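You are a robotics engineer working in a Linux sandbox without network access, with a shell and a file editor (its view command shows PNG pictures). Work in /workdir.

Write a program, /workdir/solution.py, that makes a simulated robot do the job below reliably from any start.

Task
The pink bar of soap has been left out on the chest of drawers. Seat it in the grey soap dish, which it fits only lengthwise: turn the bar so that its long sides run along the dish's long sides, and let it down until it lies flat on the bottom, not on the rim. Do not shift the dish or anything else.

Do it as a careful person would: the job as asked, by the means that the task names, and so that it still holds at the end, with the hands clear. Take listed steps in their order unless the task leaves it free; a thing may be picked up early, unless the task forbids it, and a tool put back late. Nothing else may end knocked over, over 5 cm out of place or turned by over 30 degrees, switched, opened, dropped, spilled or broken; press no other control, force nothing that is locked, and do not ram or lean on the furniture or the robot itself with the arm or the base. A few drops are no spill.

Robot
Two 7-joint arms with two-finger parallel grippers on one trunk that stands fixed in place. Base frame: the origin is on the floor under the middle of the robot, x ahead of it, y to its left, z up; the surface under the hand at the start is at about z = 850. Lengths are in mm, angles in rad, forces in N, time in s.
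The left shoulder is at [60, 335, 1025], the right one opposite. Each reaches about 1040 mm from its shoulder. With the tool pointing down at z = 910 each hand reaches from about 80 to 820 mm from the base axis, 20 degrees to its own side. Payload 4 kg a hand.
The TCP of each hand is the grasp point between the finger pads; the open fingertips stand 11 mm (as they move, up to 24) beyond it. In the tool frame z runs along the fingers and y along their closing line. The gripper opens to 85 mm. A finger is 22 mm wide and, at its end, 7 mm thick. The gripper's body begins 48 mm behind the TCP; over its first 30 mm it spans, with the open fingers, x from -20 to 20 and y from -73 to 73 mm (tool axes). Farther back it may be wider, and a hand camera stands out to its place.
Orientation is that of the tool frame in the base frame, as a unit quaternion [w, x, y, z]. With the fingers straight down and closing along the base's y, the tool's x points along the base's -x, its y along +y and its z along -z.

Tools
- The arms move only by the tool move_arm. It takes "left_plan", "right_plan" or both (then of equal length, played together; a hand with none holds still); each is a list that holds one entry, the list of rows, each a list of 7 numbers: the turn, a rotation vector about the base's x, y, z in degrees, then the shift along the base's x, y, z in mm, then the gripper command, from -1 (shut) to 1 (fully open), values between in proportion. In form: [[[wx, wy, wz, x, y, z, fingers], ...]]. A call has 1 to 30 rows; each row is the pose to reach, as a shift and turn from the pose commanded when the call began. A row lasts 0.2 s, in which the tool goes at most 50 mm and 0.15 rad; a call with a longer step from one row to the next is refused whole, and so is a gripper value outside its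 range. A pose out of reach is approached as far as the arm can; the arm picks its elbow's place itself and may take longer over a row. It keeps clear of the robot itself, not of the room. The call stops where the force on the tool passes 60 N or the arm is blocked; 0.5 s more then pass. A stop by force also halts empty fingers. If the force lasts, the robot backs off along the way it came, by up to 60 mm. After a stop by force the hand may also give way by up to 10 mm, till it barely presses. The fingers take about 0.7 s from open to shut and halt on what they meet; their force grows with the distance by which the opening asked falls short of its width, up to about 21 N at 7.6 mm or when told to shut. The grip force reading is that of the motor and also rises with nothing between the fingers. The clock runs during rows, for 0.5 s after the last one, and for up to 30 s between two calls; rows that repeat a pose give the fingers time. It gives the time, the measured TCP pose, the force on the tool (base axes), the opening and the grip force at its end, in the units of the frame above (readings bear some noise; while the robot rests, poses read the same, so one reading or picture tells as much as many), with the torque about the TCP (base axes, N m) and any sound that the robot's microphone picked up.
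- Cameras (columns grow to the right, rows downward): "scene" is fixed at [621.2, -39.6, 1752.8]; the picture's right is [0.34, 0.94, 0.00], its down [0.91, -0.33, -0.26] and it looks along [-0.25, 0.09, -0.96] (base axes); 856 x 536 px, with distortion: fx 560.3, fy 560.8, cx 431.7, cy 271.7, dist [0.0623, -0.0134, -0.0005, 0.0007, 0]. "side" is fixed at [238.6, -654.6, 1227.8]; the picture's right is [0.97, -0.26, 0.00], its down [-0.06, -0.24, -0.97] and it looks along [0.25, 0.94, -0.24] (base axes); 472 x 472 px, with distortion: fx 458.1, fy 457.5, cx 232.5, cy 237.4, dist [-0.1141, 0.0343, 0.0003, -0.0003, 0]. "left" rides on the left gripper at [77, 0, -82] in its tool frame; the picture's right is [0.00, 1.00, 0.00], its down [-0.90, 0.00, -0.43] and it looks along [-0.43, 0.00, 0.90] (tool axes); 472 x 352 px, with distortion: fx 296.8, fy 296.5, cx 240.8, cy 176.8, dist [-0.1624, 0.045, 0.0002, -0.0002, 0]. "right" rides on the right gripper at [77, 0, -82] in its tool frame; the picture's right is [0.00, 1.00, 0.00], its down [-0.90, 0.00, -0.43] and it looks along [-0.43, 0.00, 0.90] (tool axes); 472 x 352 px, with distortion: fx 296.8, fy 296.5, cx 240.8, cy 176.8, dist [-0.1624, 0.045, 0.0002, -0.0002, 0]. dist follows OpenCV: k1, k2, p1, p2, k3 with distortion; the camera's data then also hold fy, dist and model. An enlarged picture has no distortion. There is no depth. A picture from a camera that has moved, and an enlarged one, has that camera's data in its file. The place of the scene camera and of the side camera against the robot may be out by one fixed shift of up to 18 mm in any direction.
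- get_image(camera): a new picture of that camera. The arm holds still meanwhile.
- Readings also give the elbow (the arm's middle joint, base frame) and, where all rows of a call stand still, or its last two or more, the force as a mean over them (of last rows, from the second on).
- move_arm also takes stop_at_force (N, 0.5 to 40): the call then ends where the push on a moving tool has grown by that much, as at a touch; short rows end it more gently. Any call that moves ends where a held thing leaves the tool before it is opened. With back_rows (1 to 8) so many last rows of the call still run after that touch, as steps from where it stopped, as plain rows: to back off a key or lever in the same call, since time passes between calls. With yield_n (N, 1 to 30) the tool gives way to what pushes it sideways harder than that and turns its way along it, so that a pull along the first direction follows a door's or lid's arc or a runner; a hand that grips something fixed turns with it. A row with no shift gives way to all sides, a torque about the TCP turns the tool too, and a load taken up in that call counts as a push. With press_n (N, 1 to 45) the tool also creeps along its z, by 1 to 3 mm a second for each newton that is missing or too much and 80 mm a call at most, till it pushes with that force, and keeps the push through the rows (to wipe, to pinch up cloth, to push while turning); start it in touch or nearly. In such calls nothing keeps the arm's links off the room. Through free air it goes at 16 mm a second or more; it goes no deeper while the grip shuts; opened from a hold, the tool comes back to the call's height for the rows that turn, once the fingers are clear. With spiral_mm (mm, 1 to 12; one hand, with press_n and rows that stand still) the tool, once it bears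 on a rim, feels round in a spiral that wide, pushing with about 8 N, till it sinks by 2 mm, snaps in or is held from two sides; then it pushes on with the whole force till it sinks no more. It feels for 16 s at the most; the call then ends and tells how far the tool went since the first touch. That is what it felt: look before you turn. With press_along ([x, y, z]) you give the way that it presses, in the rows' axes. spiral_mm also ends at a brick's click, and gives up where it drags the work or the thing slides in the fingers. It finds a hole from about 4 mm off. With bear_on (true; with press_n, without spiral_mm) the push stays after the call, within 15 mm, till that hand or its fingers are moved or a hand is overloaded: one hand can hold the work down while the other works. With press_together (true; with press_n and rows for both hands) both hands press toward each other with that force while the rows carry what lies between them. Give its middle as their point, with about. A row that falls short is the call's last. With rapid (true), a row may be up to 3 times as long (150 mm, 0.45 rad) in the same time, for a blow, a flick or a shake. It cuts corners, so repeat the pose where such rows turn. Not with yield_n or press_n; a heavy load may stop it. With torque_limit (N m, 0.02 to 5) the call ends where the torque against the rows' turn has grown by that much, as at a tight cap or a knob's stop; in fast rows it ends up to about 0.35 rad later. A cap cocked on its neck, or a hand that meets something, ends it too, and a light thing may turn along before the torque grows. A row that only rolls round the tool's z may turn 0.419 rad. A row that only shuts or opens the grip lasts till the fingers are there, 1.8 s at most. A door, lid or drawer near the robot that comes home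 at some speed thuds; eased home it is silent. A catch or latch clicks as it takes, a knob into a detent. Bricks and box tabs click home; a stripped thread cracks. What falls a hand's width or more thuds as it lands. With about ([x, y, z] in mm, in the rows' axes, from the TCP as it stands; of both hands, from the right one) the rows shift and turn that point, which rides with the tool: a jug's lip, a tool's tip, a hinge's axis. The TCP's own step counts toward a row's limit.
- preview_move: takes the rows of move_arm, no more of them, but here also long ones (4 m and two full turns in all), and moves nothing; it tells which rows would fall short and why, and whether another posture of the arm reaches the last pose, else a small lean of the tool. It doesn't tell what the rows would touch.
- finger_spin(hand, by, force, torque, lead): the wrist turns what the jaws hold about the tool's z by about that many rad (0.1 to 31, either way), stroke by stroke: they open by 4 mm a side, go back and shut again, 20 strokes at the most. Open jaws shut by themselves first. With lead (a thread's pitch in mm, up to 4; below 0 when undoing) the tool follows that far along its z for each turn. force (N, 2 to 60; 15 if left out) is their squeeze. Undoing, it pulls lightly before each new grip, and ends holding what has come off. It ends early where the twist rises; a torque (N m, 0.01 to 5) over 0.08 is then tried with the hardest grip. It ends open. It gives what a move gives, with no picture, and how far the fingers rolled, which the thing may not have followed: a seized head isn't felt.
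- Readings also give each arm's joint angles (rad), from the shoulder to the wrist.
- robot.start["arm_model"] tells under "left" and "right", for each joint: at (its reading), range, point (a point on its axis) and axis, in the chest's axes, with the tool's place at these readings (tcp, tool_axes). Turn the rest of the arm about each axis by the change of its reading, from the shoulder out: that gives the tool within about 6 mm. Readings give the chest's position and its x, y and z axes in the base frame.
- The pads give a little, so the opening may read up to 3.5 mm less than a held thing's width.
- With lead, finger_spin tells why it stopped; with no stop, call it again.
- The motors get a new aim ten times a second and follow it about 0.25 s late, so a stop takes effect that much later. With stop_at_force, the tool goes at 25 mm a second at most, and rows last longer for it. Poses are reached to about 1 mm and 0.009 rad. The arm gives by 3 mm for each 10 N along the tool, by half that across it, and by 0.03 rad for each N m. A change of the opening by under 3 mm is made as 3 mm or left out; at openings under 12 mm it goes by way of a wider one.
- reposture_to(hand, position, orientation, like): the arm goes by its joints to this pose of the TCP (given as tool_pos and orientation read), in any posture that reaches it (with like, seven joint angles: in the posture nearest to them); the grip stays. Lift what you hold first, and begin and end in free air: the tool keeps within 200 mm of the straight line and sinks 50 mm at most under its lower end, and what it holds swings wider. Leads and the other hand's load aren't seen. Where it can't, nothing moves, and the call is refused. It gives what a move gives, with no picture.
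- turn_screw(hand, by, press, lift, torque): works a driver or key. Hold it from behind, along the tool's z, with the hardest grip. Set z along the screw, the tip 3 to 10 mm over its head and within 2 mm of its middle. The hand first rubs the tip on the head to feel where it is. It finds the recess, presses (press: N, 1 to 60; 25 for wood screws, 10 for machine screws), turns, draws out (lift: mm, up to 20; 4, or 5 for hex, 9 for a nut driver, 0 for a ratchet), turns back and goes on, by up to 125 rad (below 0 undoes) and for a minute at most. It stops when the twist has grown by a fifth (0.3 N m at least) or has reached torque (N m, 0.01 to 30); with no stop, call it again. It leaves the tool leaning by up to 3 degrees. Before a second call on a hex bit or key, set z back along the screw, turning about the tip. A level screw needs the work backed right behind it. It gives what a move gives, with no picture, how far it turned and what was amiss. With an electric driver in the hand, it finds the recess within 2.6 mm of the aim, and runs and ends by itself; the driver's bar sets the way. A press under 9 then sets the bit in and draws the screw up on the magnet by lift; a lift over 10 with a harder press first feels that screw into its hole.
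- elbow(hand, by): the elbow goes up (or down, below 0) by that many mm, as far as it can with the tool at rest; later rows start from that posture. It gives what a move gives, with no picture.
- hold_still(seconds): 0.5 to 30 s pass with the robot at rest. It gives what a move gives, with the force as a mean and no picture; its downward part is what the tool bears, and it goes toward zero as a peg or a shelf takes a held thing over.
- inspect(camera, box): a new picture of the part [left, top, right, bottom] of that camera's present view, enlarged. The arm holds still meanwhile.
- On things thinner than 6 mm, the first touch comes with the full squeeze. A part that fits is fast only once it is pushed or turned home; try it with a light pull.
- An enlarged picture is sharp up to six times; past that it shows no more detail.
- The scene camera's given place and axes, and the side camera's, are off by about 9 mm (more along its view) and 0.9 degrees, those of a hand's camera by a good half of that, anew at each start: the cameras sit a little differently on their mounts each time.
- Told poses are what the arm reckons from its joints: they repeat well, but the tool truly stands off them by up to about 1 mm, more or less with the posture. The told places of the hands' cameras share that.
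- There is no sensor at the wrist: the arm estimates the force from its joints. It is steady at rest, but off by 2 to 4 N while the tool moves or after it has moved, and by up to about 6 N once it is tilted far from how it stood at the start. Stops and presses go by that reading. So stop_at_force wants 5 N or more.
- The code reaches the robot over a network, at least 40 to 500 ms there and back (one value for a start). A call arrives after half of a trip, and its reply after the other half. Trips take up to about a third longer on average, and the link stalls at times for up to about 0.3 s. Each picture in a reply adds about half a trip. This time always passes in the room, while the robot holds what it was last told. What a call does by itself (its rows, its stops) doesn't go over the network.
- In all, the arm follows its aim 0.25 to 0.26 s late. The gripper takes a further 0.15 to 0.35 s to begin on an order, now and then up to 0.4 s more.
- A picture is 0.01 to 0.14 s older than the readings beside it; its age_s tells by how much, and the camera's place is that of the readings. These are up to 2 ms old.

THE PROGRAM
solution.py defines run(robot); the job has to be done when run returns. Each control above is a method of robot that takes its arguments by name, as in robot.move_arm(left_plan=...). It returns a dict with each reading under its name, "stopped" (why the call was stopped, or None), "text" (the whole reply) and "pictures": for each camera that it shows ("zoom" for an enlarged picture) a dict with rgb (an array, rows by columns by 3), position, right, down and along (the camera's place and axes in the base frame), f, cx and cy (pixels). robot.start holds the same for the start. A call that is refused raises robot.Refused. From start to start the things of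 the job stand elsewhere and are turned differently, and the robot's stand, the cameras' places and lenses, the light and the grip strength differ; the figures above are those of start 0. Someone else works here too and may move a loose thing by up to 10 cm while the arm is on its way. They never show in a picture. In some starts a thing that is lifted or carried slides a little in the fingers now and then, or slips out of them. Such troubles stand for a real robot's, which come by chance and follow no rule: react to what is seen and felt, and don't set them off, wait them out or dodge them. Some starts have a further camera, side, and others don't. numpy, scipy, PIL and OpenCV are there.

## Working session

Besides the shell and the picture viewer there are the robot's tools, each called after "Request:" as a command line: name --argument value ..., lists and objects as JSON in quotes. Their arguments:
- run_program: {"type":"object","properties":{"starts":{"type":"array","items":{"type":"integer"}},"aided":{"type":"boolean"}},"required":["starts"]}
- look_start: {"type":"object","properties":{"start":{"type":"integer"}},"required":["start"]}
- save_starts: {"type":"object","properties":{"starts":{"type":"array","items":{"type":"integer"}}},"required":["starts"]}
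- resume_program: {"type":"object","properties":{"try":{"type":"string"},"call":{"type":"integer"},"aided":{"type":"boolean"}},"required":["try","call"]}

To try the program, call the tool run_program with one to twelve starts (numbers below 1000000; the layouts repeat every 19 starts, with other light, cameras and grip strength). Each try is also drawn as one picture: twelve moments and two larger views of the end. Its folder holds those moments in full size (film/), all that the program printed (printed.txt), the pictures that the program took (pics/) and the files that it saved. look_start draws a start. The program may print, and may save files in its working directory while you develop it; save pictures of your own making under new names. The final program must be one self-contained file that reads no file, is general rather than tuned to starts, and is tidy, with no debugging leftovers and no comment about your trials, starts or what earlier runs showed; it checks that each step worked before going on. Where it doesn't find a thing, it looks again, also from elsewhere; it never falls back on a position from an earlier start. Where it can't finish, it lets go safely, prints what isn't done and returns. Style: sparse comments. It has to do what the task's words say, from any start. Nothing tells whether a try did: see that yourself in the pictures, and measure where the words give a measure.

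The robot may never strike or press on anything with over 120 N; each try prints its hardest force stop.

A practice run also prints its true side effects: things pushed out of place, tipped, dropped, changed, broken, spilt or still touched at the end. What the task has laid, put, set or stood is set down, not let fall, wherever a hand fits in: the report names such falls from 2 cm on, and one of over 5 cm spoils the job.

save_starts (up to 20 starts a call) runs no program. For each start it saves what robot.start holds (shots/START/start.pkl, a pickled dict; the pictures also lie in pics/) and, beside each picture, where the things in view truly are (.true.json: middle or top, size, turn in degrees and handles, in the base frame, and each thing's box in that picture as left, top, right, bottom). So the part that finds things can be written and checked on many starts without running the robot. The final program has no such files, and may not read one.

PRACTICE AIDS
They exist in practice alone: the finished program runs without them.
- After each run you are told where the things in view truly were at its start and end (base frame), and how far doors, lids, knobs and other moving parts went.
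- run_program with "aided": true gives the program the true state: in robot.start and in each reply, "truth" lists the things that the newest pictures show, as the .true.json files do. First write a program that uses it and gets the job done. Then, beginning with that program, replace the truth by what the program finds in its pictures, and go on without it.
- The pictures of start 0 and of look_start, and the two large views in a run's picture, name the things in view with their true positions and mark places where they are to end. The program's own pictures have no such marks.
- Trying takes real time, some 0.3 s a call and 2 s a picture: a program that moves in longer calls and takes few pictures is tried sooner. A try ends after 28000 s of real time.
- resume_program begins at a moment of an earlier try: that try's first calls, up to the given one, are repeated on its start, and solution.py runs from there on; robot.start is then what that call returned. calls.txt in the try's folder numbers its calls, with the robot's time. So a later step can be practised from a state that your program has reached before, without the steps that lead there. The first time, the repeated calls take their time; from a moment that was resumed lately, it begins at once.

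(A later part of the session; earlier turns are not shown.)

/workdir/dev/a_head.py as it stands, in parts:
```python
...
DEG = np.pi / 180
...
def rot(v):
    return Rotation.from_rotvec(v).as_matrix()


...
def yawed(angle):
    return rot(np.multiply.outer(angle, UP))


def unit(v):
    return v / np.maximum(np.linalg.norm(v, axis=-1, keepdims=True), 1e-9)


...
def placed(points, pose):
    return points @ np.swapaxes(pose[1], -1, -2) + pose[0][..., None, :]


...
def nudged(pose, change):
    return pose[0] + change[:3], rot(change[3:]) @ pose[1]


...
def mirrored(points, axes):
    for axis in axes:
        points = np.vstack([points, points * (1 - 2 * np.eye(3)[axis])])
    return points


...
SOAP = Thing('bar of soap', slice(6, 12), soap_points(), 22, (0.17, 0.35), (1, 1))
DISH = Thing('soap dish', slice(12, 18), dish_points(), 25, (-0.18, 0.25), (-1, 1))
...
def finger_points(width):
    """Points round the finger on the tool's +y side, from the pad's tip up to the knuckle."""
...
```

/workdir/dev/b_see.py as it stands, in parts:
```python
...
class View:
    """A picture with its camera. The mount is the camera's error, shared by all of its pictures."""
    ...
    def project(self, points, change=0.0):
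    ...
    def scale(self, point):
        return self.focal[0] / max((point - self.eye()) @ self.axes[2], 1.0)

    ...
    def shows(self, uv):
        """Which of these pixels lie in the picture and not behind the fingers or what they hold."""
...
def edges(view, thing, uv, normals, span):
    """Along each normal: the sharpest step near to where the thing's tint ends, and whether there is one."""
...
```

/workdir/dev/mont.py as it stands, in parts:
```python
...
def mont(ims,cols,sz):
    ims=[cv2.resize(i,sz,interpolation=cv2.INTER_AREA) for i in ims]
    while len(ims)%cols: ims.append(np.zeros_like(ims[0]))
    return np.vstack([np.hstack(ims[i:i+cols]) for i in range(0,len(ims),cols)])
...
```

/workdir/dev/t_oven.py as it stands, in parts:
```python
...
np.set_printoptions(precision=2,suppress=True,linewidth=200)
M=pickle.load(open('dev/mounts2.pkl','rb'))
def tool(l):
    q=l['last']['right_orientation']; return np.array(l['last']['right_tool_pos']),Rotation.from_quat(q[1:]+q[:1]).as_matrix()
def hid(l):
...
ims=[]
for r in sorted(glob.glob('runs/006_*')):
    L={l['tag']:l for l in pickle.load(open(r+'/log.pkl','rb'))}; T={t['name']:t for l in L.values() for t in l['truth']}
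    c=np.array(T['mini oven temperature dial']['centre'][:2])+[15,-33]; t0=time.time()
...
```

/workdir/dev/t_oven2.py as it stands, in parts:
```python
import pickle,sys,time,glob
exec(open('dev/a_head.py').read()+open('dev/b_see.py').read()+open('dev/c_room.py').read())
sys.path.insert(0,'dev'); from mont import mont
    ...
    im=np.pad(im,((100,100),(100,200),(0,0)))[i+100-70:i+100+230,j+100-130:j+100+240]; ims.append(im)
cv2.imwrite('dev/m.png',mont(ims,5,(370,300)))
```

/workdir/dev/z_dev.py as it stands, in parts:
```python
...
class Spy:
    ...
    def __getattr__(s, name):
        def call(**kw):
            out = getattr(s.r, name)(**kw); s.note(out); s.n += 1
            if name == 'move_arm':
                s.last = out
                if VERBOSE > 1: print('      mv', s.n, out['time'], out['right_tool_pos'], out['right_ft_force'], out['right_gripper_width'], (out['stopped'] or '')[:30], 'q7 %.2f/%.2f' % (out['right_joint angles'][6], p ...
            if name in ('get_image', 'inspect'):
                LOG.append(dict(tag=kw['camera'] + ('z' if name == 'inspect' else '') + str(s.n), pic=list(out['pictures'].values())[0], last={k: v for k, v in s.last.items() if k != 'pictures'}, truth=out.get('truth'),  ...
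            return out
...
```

Request:
run_program --starts '[33,35,31]' --aided true

```text
start 33: the program ran to its end; ended at 76 s after 193 calls; force stops 0; side effects: none; picture: runs/010_start33/film.png
truly, at the start (base frame, mm): bar of soap middle [506.0, 113.0, 865.0], turned 10.0 degrees; soap dish middle [578.0, -22.0, 862.0], turned -167.0 degrees; mini oven temperature dial middle [333.0, 259.0, 1042.0], turned to -0.0 degrees (shut 0.0, open 270.0); mini oven timer dial middle [333.0, 259.0, 944.0], turned to 0.0 degrees (shut 0.0, open 270.0); polymer clay bear middle [401.0, -71.0, 857.0], turned -100.0 degrees; small baking tin middle [400.0, -36.0, 857.0], turned 90.0 degrees; mini oven door middle [347.0, 479.0, 993.0], turned to -0.0 degrees (shut 0.0, open 88.0); polymer clay heart middle [399.0, -1.0, 857.0], turned -100.0 degrees; dial middle [600.0, -166.0, 898.0], turned to 0.0 degrees (shut 0.0, open 355.0); kitchen timer middle [600.0, -166.0, 867.0], turned -90.0 degrees; mini oven plug middle [788.0, 50.0, 1050.0], turned -90.0 degrees
truly, at the end (base frame, mm): bar of soap middle [506.0, 113.0, 865.0], turned 10.0 degrees; soap dish middle [578.0, -22.0, 862.0], turned -167.0 degrees; mini oven plug middle [788.0, 50.0, 1050.0], turned -90.0 degrees; mini oven temperature dial middle [333.0, 259.0, 1042.0], turned to -0.0 degrees (shut 0.0, open 270.0); mini oven door middle [347.0, 479.0, 993.0], turned to -0.0 degrees (shut 0.0, open 88.0); dial middle [600.0, -166.0, 898.0], turned to 0.0 degrees (shut 0.0, open 355.0); kitchen timer middle [600.0, -166.0, 867.0], turned -90.0 degrees; mini oven timer dial middle [333.0, 259.0, 944.0], turned to 0.0 degrees (shut 0.0, open 270.0); polymer clay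 bear middle [401.0, -71.0, 857.0], turned -100.0 degrees; polymer clay heart middle [399.0, -1.0, 857.0], turned -100.0 degrees; small baking tin middle [400.0, -36.0, 857.0], turned 90.0 degrees; mini oven cord middle [743.0, 123.0, 890.0]
truly, parts that move: mini oven temperature dial turns from 0 (shut) to 270 (open) degrees: -0 at the start, -0 to -0 on the way, -0 at the end; mini oven timer dial turns from 0 (shut) to 270 (open) degrees: 0 at the start, 0 to 0 on the way, 0 at the end; mini oven door turns from 0 (shut) to 88 (open) degrees: -0 at the start, -0 to -0 on the way, -0 at the end; dial turns from 0 (shut) to 355 (open) degrees: 0 at the start, 0 to 0 on the way, 0 at the end; top chest drawer slides from 0 (shut) to 393 (open) mm: 0 at the start, 0 to 0 on the way, 0 at the end
-100 25 there is no clear route
-100 45 there is no clear route
-100 68 there is no clear route
-70 25 there is no clear route
-70 45 there is no clear route
-70 68 there is no clear route
-40 45 there is no clear route
-40 68 there is no clear route
-10 68 there is no clear route
-10 88 there is no clear route
-100 45 there is no clear route
-100 68 there is no clear route
-70 45 there is no clear route
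-70 68 there is no clear route
-40 68 there is no clear route
-40 88 there is no clear route
-10 68 there is no clear route
-10 88 there is no clear route
18
cpu 4

start 35: the program ran to its end; ended at 63 s after 150 calls; force stops 0; side effects: none; picture: runs/010_start35/film.png
truly, at the start (base frame, mm): bar of soap middle [370.0, 29.0, 865.0], turned 114.0 degrees; soap dish middle [648.0, -30.0, 862.0], turned 177.0 degrees; mini oven temperature dial middle [383.0, 159.0, 1042.0], turned to -0.0 degrees (shut 0.0, open 270.0); mini oven timer dial middle [383.0, 159.0, 944.0], turned to 0.0 degrees (shut 0.0, open 270.0); polymer clay bear middle [499.0, -135.0, 857.0], turned -100.0 degrees; small baking tin middle [498.0, -100.0, 857.0], turned 90.0 degrees; polymer clay heart middle [497.0, -65.0, 857.0], turned -100.0 degrees; mini oven door middle [397.0, 379.0, 993.0], turned to -0.0 degrees (shut 0.0, open 88.0); dial middle [698.0, -230.0, 898.0], turned to 0.0 degrees (shut 0.0, open 355.0); kitchen timer middle [698.0, -230.0, 867.0], turned -90.0 degrees; mini oven plug middle [838.0, -50.0, 1050.0], turned -90.0 degrees
truly, at the end (base frame, mm): bar of soap middle [370.0, 29.0, 865.0], turned 114.0 degrees; soap dish middle [648.0, -30.0, 862.0], turned 177.0 degrees; mini oven plug middle [838.0, -50.0, 1050.0], turned -90.0 degrees; mini oven door middle [397.0, 379.0, 993.0], turned to -0.0 degrees (shut 0.0, open 88.0); mini oven cord middle [793.0, 23.0, 890.0]; polymer clay heart middle [497.0, -65.0, 857.0], turned -100.0 degrees; dial middle [698.0, -230.0, 898.0], turned to 0.0 degrees (shut 0.0, open 355.0); mini oven temperature dial middle [383.0, 159.0, 1042.0], turned to -0.0 degrees (shut 0.0, open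 270.0); small baking tin middle [498.0, -100.0, 857.0], turned 90.0 degrees; polymer clay bear middle [499.0, -135.0, 857.0], turned -100.0 degrees; kitchen timer middle [698.0, -230.0, 867.0], turned -90.0 degrees; mini oven timer dial middle [383.0, 159.0, 944.0], turned to 0.0 degrees (shut 0.0, open 270.0)
truly, parts that move: mini oven temperature dial turns from 0 (shut) to 270 (open) degrees: -0 at the start, -0 to -0 on the way, -0 at the end; mini oven timer dial turns from 0 (shut) to 270 (open) degrees: 0 at the start, 0 to 0 on the way, 0 at the end; mini oven door turns from 0 (shut) to 88 (open) degrees: -0 at the start, -0 to -0 on the way, -0 at the end; dial turns from 0 (shut) to 355 (open) degrees: 0 at the start, 0 to 0 on the way, 0 at the end; top chest drawer slides from 0 (shut) to 393 (open) mm: 0 at the start, 0 to 0 on the way, 0 at the end
-100 25 there is no clear route
-100 45 there is no clear route
-100 68 there is no clear route
-70 25 there is no clear route
-70 45 there is no clear route
-70 68 there is no clear route
-40 25 there is no clear route
-40 45 there is no clear route
-40 68 there is no clear route
-40 88 there is no clear route
-10 45 there is no clear route
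-10 88 there is no clear route
-100 45 there is no clear route
-100 68 there is no clear route
-70 68 there is no clear route
-10 88 there is no clear route
10
cpu 3

start 31: the program ran to its end; ended at 134 s after 133 calls; force stops 0; side effects: none; picture: runs/010_start31/film.png
truly, at the start (base frame, mm): bar of soap middle [424.0, 98.0, 865.0], turned -149.0 degrees; soap dish middle [582.0, 16.0, 862.0], turned 144.0 degrees; mini oven temperature dial middle [333.0, 209.0, 1042.0], turned to -0.0 degrees (shut 0.0, open 270.0); mini oven timer dial middle [333.0, 209.0, 944.0], turned to 0.0 degrees (shut 0.0, open 270.0); polymer clay bear middle [340.0, -85.0, 857.0], turned -100.0 degrees; small baking tin middle [339.0, -50.0, 857.0], turned 90.0 degrees; polymer clay heart middle [338.0, -15.0, 857.0], turned -100.0 degrees; dial middle [539.0, -180.0, 898.0], turned to 0.0 degrees (shut 0.0, open 355.0); mini oven door middle [347.0, 429.0, 993.0], turned to -0.0 degrees (shut 0.0, open 88.0); kitchen timer middle [539.0, -180.0, 867.0], turned -90.0 degrees
truly, at the end (base frame, mm): bar of soap middle [424.0, 98.0, 865.0], turned -149.0 degrees; soap dish middle [582.0, 16.0, 862.0], turned 144.0 degrees; mini oven plug middle [788.0, 0.0, 1050.0], turned -90.0 degrees; mini oven door middle [347.0, 429.0, 993.0], turned to -0.0 degrees (shut 0.0, open 88.0); mini oven temperature dial middle [333.0, 209.0, 1042.0], turned to -0.0 degrees (shut 0.0, open 270.0); dial middle [539.0, -180.0, 898.0], turned to 0.0 degrees (shut 0.0, open 355.0); mini oven cord middle [743.0, 73.0, 890.0]; kitchen timer middle [539.0, -180.0, 867.0], turned -90.0 degrees; mini oven timer dial middle [333.0, 209.0, 944.0], turned to 0.0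 degrees (shut 0.0, open 270.0); polymer clay heart middle [338.0, -15.0, 857.0], turned -100.0 degrees; small baking tin middle [339.0, -50.0, 857.0], turned 90.0 degrees; polymer clay bear middle [340.0, -85.0, 857.0], turned -100.0 degrees
truly, parts that move: mini oven temperature dial turns from 0 (shut) to 270 (open) degrees: -0 at the start, -0 to -0 on the way, -0 at the end; mini oven timer dial turns from 0 (shut) to 270 (open) degrees: 0 at the start, 0 to 0 on the way, 0 at the end; dial turns from 0 (shut) to 355 (open) degrees: 0 at the start, 0 to 0 on the way, 0 at the end; mini oven door turns from 0 (shut) to 88 (open) degrees: -0 at the start, -0 to -0 on the way, -0 at the end; top chest drawer slides from 0 (shut) to 393 (open) mm: 0 at the start, 0 to 0 on the way, 0 at the end
-100 45 there is no clear route
-100 68 there is no clear route
-70 45 there is no clear route
-70 68 there is no clear route
-40 68 there is no clear route
-10 68 there is no clear route
-10 88 there is no clear route
19
cpu 3
```

```bash
cd /workdir; python3 - <<'E'
import pickle,cv2,numpy as np,sys,glob
sys.path.insert(0,'dev'); from mont import mont
ims=[]
for r in sorted(glob.glob('runs/010_*')):
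    for l in pickle.load(open(r+'/log.pkl','rb')):
        if 'orbit' in l and (l['orbit'][2]<60 or len(ims)%5==0):
            im=np.ascontiguousarray(l['pic']['rgb'][:,:,::-1]); k=min(380/im.shape[1],280/im.shape[0]); im=cv2.resize(im,None,fx=k,fy=k,interpolation=cv2.INTER_AREA)
            c=np.zeros((280,380,3),np.uint8); c[:im.shape[0],:im.shape[1]]=im[:280,:380]; cv2.putText(c,str(l['orbit'][1:]),(5,20),0,.6,(0,255,0),2); ims.append(c)
cv2.imwrite('dev/m.png',mont(ims[:20],5,(380,280)))
E
```

```text
(no output)
```

View /workdir/dev/m.png

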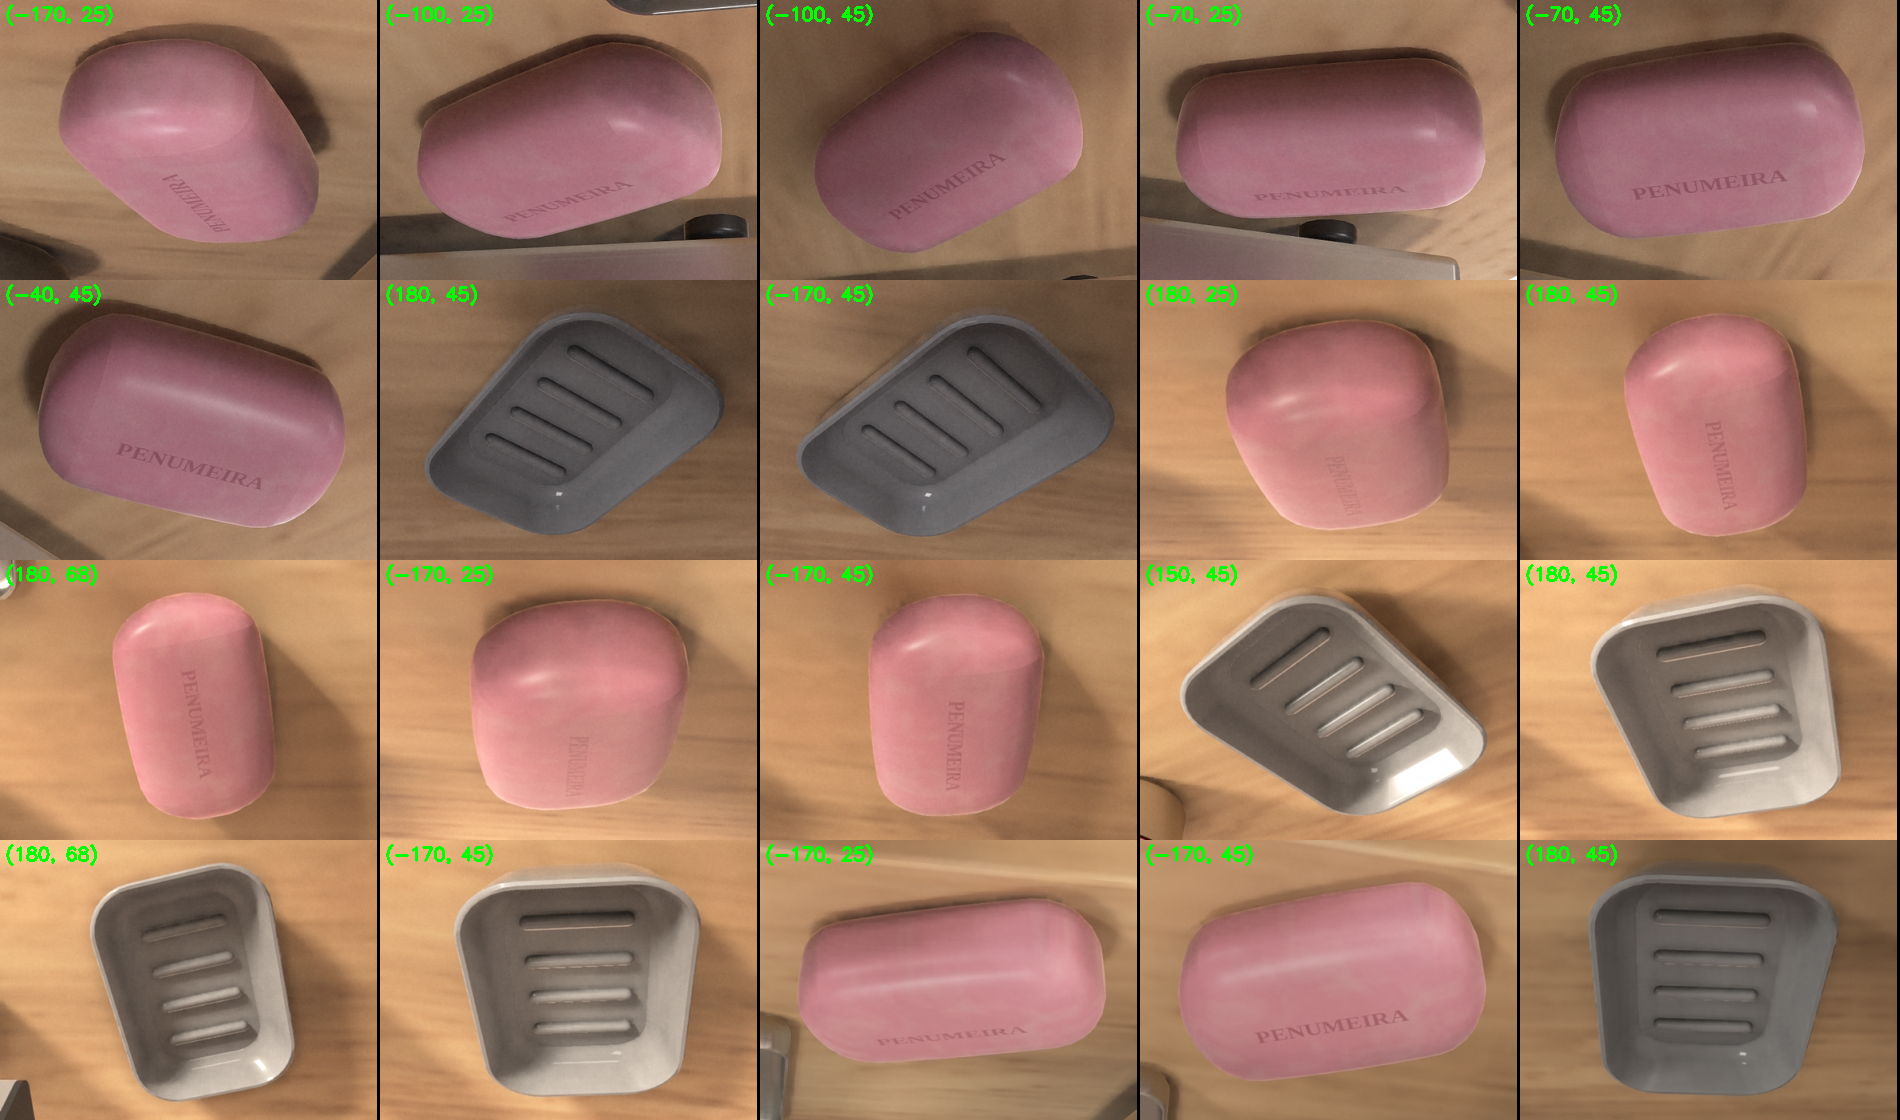

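```bash
cd /workdir; cat > dev/learn4.py <<'E'
import pickle,sys,time,glob
exec(open('dev/a_head.py').read()+open('dev/b_see.py').read())
from scipy.optimize import least_squares
from scipy.sparse import lil_matrix
sys.path.insert(0,'dev'); from mont import mont
np.set_printoptions(precision=2,suppress=True,linewidth=200)
def tool(l):
    q=l['last']['right_orientation']; return np.array(l['last']['right_tool_pos']),Rotation.from_quat(q[1:]+q[:1]).as_matrix()
def hid(l):
    f=finger_points(l['last']['right_gripper_width']); return [placed(f*[1,s,1],tool(l)) for s in (-1,1)]
XS=np.array([0,16,27,32,36,39,41.5,43,43.5])
def soap(p):
    t=np.linspace(0.03,np.pi/2-0.03,12); out=[]
    for k,x in enumerate(XS):
        for sg,e in ((1,p[18]+p[20]*x/43),(-1,p[19]+p[20]*x/43)):
            r=(np.cos(t)**e+np.sin(t)**e)**(-1/e); out.append(np.c_[np.full(12,x*p[21]/43.5),p[k]*r*np.cos(t),sg*p[9+k]*r*np.sin(t)])
    return mirrored(np.vstack(out),(0,1))
def dish(p):
    t=np.linspace(0,np.pi/2,10)
    levels=[(*p[:3],p[6]),(*p[:3],p[6]-p[7]),(*p[3:6],-12)]
    return mirrored(np.vstack([np.c_[a-r+r*np.cos(t),b-r+r*np.sin(t),np.full(10,z)] for a,b,r,z in levels]),(0,1))
s0=np.r_[[28.5,28.3,27.3,25.8,22.9,19.3,14.3,9.9,7],[15,14.9,14.7,14.4,13.8,12.7,11.1,8.9,7],3,3,0,43.5]; ss=np.r_[[1]*18,.5,.5,.5,.5]
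d0=np.array([62.2,44.8,25,50,35,15,12,1.]); ds=np.array([1,1,3,3,3,5,.3,.5])
runs=[];V=[]
for r in sorted(glob.glob('runs/010_*'))+sorted(glob.glob('runs/006_*')):
    L=pickle.load(open(r+'/log.pkl','rb')); T={t['name']:t for l in L for t in l['truth']}
    m=L[-1]['mount'] if 'mount' in L[-1] else pickle.load(open('dev/mounts2.pkl','rb'))[r]
    P={th:(np.array(T[th.name]['centre'],float),yawed(T[th.name]['yaw']*DEG)) for th in (SOAP,DISH)}
    runs.append((m,P))
    for l in L:
        n=l['orbit'][0] if 'orbit' in l else l['fits'][0][0] if l.get('fits') and l['fits'][0][1] else {'soap':SOAP.name,'dish':DISH.name}.get(l['tag'][1:])
        if n: V.append((len(runs)-1,SOAP if n==SOAP.name else DISH,View(l['pic'],m.copy(),hid(l)),l.get('orbit')))
print(len(V))
NS=30; NR=NS+12*len(runs); N=NR+3*len(V)
sig=np.r_[ss,ds,np.tile([2,2,4,.5*DEG,.5*DEG,.5*DEG,.4,.4,.4*DEG,.4,.4,.4*DEG],len(runs)),[.4]*(3*len(V))]
z=np.zeros(N)
def parts(z):
    x=z*sig; return x,{SOAP:soap(s0+x[:22]),DISH:dish(d0+x[22:30])}
def world(x,i,pts):
    r,th,v,_=V[i]; q=x[NS+12*r:NS+12*r+12]; d=q[6:9] if th is SOAP else q[9:]
    pose=nudged(runs[r][1][th],np.r_[np.r_[d[:2],0]+x[NR+3*i:NR+3*i+3],0,0,d[2]])
    return v.project(placed(pts,pose),q[:6])
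for it,span in enumerate((6,4,2.5,1.5,1.5,1.5)):
    x,sh=parts(z); obs=[]
    for i,(r,th,v,_) in enumerate(V):
        uv=world(x,i,sh[th]); loop=cv2.convexHull(uv.astype(np.float32),returnPoints=False)[:,0]; loop=np.r_[loop,loop[0]]
        d=np.diff(uv[loop],axis=0); Ln=np.linalg.norm(d,axis=1); s=np.r_[0,np.cumsum(Ln)]; t=(np.arange(90)+.5)/90*s[-1]; k=np.searchsorted(s,t)-1; f=((t-s[k])/Ln[k])[:,None]
        nr=unit(d[k][:,::-1]*[1,-1]); u=uv[loop[k]]*(1-f)+uv[loop[k+1]]*f; sc=v.scale(runs[r][1][th][0])
        E,ok=edges(v,th,u,nr,span*sc); obs.append((loop[k],loop[k+1],f,nr,E,ok*v.shows(u),sc))
    def F(z,raw=False):
        x,sh=parts(z); o=[]
        for i,(a,b,f,nr,E,w,sc) in enumerate(obs):
            p=sh[V[i][1]]; o.append(w*np.sum((world(x,i,p[a]*(1-f)+p[b]*f)-E)*nr,1)/sc)
        if raw: return o
        o=np.concatenate(o)/(.2*span); return np.r_[np.sign(o)*np.sqrt(np.log1p(o*o)),z*(np.where(np.arange(N)<NS,1 if it>1 else 30,1))]
    S=lil_matrix((90*len(V)+N,N))
    for i,(r,th,v,_) in enumerate(V): S[90*i:90*i+90,:NS]=1; S[90*i:90*i+90,NS+12*r:NS+12*r+12]=1; S[90*i:90*i+90,NR+3*i:NR+3*i+3]=1
    for k in range(N): S[90*len(V)+k,k]=1
    z=least_squares(F,z,jac_sparsity=S,max_nfev=8,diff_step=None).x
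    R=F(z,True); x=z*sig
    print(span,[np.median(abs(np.concatenate([r[o[5]] for r,o,v in zip(R,obs,V) if v[1] is th]))) for th in (SOAP,DISH)])
p=s0+x[:22]; print('b',p[:9],'\nc',p[9:18],'\n',p[18:],'\ndish',d0+x[22:30])
for r in range(len(runs)): q=x[NS+12*r:NS+12*r+12]; print(q[:3],q[3:6]/DEG,q[6:8],q[9:11])
print('view nuisance rms',x[NR:].reshape(-1,3).std(0))
ims=[];x,sh=parts(z)
for i,(r,th,v,o) in enumerate(V):
    if o and th is SOAP and len(ims)<15:
        im=np.ascontiguousarray(np.clip(np.exp(v.logs)-12,0,255).astype(np.uint8)[:,:,::-1]); a,b,f,nr,E,w,sc=obs[i]
        for e,n,q,ww in zip(E,nr,R[i],w):
            if ww: cv2.line(im,tuple(e.astype(int)),tuple((e+n*q*sc*10).astype(int)),(0,255,0),2)
        ims.append(im)
cv2.imwrite('dev/m.png',mont(ims,5,(380,300)))
E
time python3 dev/learn4.py
```

```text
94
6 [np.float64(0.23332634807522165), np.float64(0.11845890794149946)]
4 [np.float64(0.19987356560331176), np.float64(0.10147345728434118)]
2.5 [np.float64(0.123229960581109), np.float64(0.08445154008730535)]
1.5 [np.float64(0.11024598215656897), np.float64(0.07657921838390776)]
1.5 [np.float64(0.1108551877633424), np.float64(0.0764227303931832)]
1.5 [np.float64(0.10818211296271882), np.float64(0.07657632516486478)]
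b [28.2  27.77 27.03 25.45 22.31 18.57 13.47  8.71  6.27] 
c [17.79 17.46 17.28 16.24 15.23 13.09 11.19  8.52  7.61] 
 [ 2.62  2.61  0.27 43.51] 
dish [62.02 44.5  24.96 52.01 33.82 29.27 11.45  0.78]
[-1.59  0.35  3.5 ] [-0.04 -0.21  0.47] [-0.31  0.16] [-0.29  0.39]
[-3.43 -1.94  3.29] [ 0.23 -0.49 -0.08] [-0.11  0.5 ] [-0.14  0.43]
[-1.93  0.49  2.78] [-0.05 -0.22  0.05] [-0.42  0.5 ] [-0.23  0.52]
[-1.6   2.08  2.92] [-0.29 -0.15  0.35] [ 0.07 -0.29] [-0.22 -0.65]
[0.27 0.72 2.77] [-0.09  0.06 -0.33] [ 0.49 -0.03] [0.27 0.05]
[-0.89  0.03  3.49] [-0.08 -0.09  0.16] [ 0.36 -0.37] [-0.11 -0.42]
[-0.09 -0.46  2.7 ] [0.01 0.   0.42] [0.3  0.18] [-0.24 -0.1 ]
[-1.31  0.38  3.  ] [-0.06 -0.15 -0.29] [-0.16  0.12] [-0.44 -0.02]
[-0.84  1.72  3.08] [-0.24 -0.06  0.02] [-0.18  0.11] [-0.41 -0.36]
view nuisance rms [0.21 0.23 0.31]
real	0m21.610s
user	0m21.358s
sys	0m0.428s
```

View /workdir/dev/m.png

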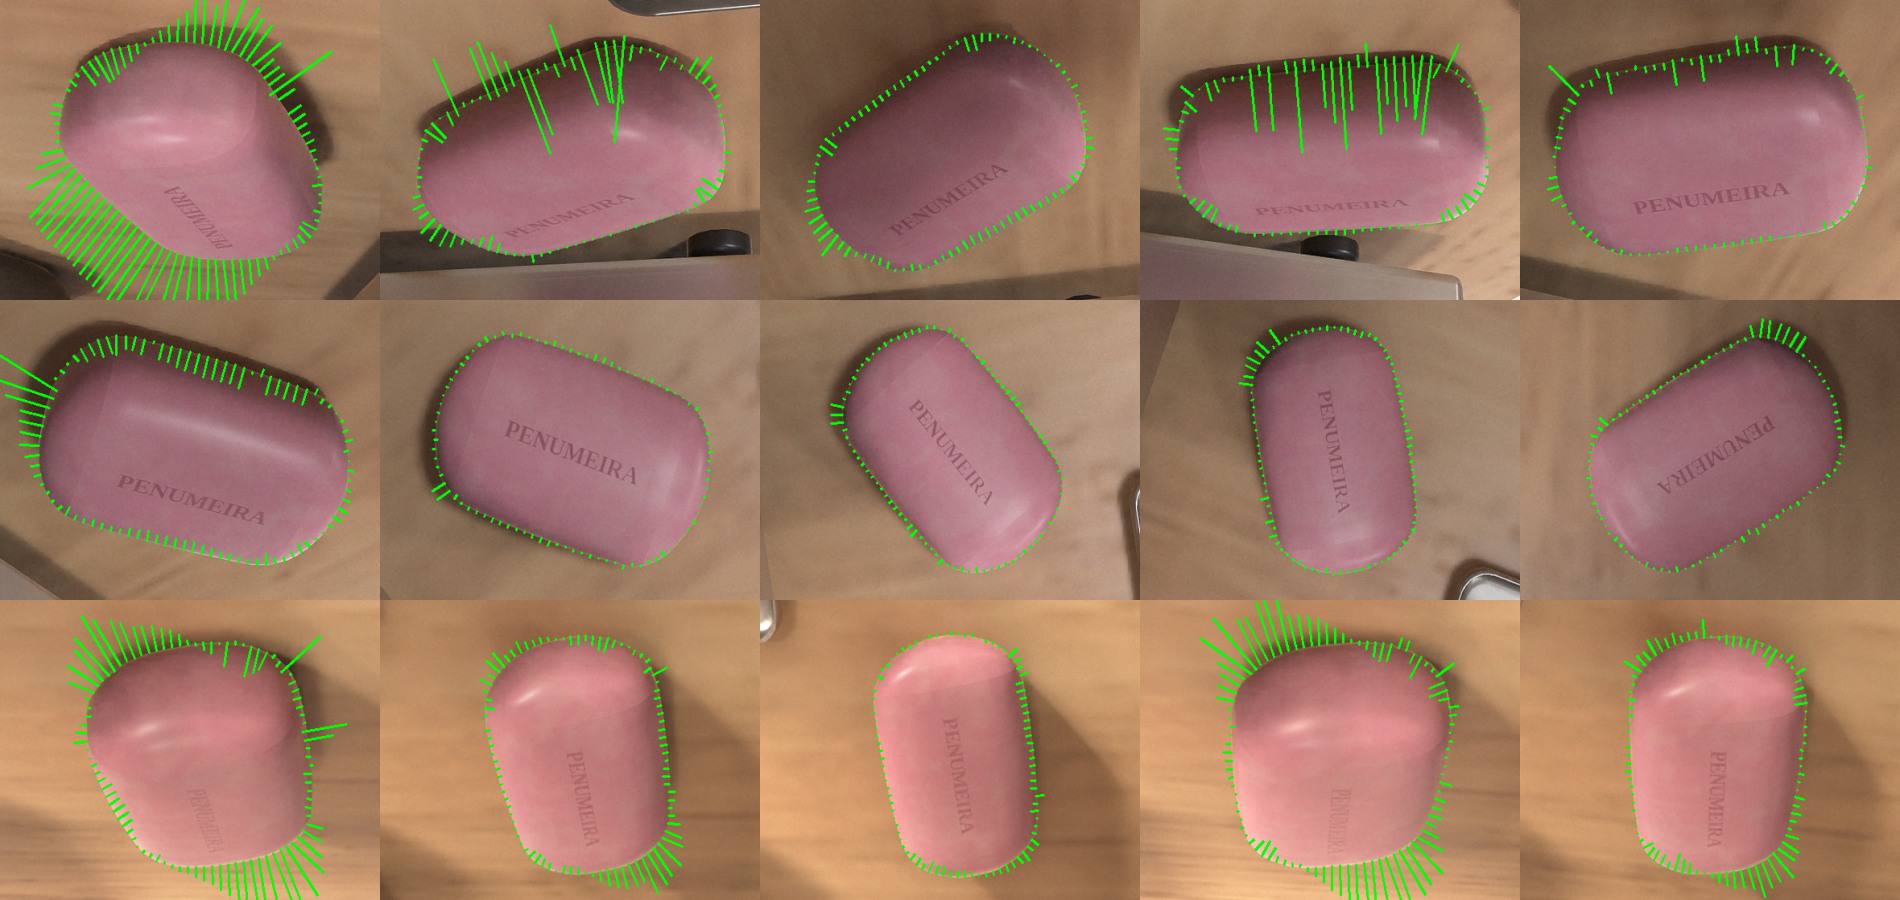

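```bash
cd /workdir; python3 - <<'E'
s=open('dev/learn4.py').read()
s=s.replace("12*len(runs)","14*len(runs)").replace("NS+12*r:NS+12*r+12","NS+14*r:NS+14*r+14").replace(".4,.4,.4*DEG],len(runs))",".4,.4,.4*DEG,8*DEG,2*DEG],len(runs))").replace("else q[9:]","else q[9:12]")
s=s.replace("    return v.project(placed(pts,pose),q[:6])","    if th is SOAP: pose=pose[0],pose[1]@rot([q[12],q[13],0])\n    return v.project(placed(pts,pose),q[:6])")
s=s.replace("q[6:8],q[9:11])","q[6:8],q[9:11],'roll',q[12:]/DEG)").replace("(6,4,2.5,1.5,1.5,1.5)","(6,5,4,2.5,1.5,1.5,1.5)").replace("if it>1 else","if it>2 else")
s=s.replace("3,3,0,43.5]; ss=np.r_[[1]*18,","3,3,0,43.5]; ss=np.r_[[1]*9,[.4]*3,[1]*6,")
open('dev/learn4.py','w').write(s)
E
time python3 dev/learn4.py
```

```text
94
6 [np.float64(0.1285017681265386), np.float64(0.11508080315296294)]
5 [np.float64(0.12043436094109278), np.float64(0.1056934291226333)]
4 [np.float64(0.11094678034122298), np.float64(0.09773786238944458)]
2.5 [np.float64(0.0715664778053029), np.float64(0.08267069300081041)]
1.5 [np.float64(0.06294039108215925), np.float64(0.07508610025471106)]
1.5 [np.float64(0.06101170745675838), np.float64(0.07515028190703996)]
1.5 [np.float64(0.06140805884852181), np.float64(0.07587358507815893)]
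b [28.22 27.83 27.1  25.5  22.39 18.53 13.39  8.55  6.24] 
c [14.9  14.98 15.15 14.81 13.98 12.84 11.06  8.46  7.45] 
 [ 3.1   3.04 -0.09 43.59] 
dish [62.04 44.52 24.97 51.9  33.64 29.52 11.63  0.78]
[-1.65  0.48  2.99] [-0.06 -0.22  0.35] [-0.41  0.3 ] [-0.36  0.35] roll [-5.1  -0.07]
[-3.27 -1.73  2.96] [ 0.19 -0.45  0.05] [-0.16  0.53] [-0.13  0.45] roll [-5.28  0.04]
[-2.21  0.47  2.32] [-0.04 -0.27  0.  ] [-0.25  0.51] [-0.3   0.44] roll [-5.69 -0.14]
[-1.56  2.07  2.61] [-0.29 -0.14  0.36] [ 0.01 -0.25] [-0.22 -0.66] roll [-6.42 -0.27]
[0.25 0.77 2.43] [-0.09  0.06 -0.33] [ 0.42 -0.  ] [0.28 0.02] roll [-5.44  0.02]
[-0.58  0.16  3.13] [-0.09 -0.05  0.18] [ 0.3  -0.36] [-0.09 -0.46] roll [-4.52 -0.55]
[ 0.43 -0.28  2.85] [-0.01  0.06  0.46] [ 0.17 -0.  ] [-0.13 -0.07] roll [-4.46 -0.13]
[-0.51 -0.57  3.06] [ 0.07 -0.04 -0.2 ] [-0.13  0.14] [-0.36  0.03] roll [-5.96  0.02]
[-0.3   1.16  3.27] [-0.19  0.01  0.18] [-0.18  0.09] [-0.27 -0.22] roll [-4.97 -0.07]
view nuisance rms [0.18 0.22 0.22]
real	0m23.590s
user	0m23.480s
sys	0m0.316s
```

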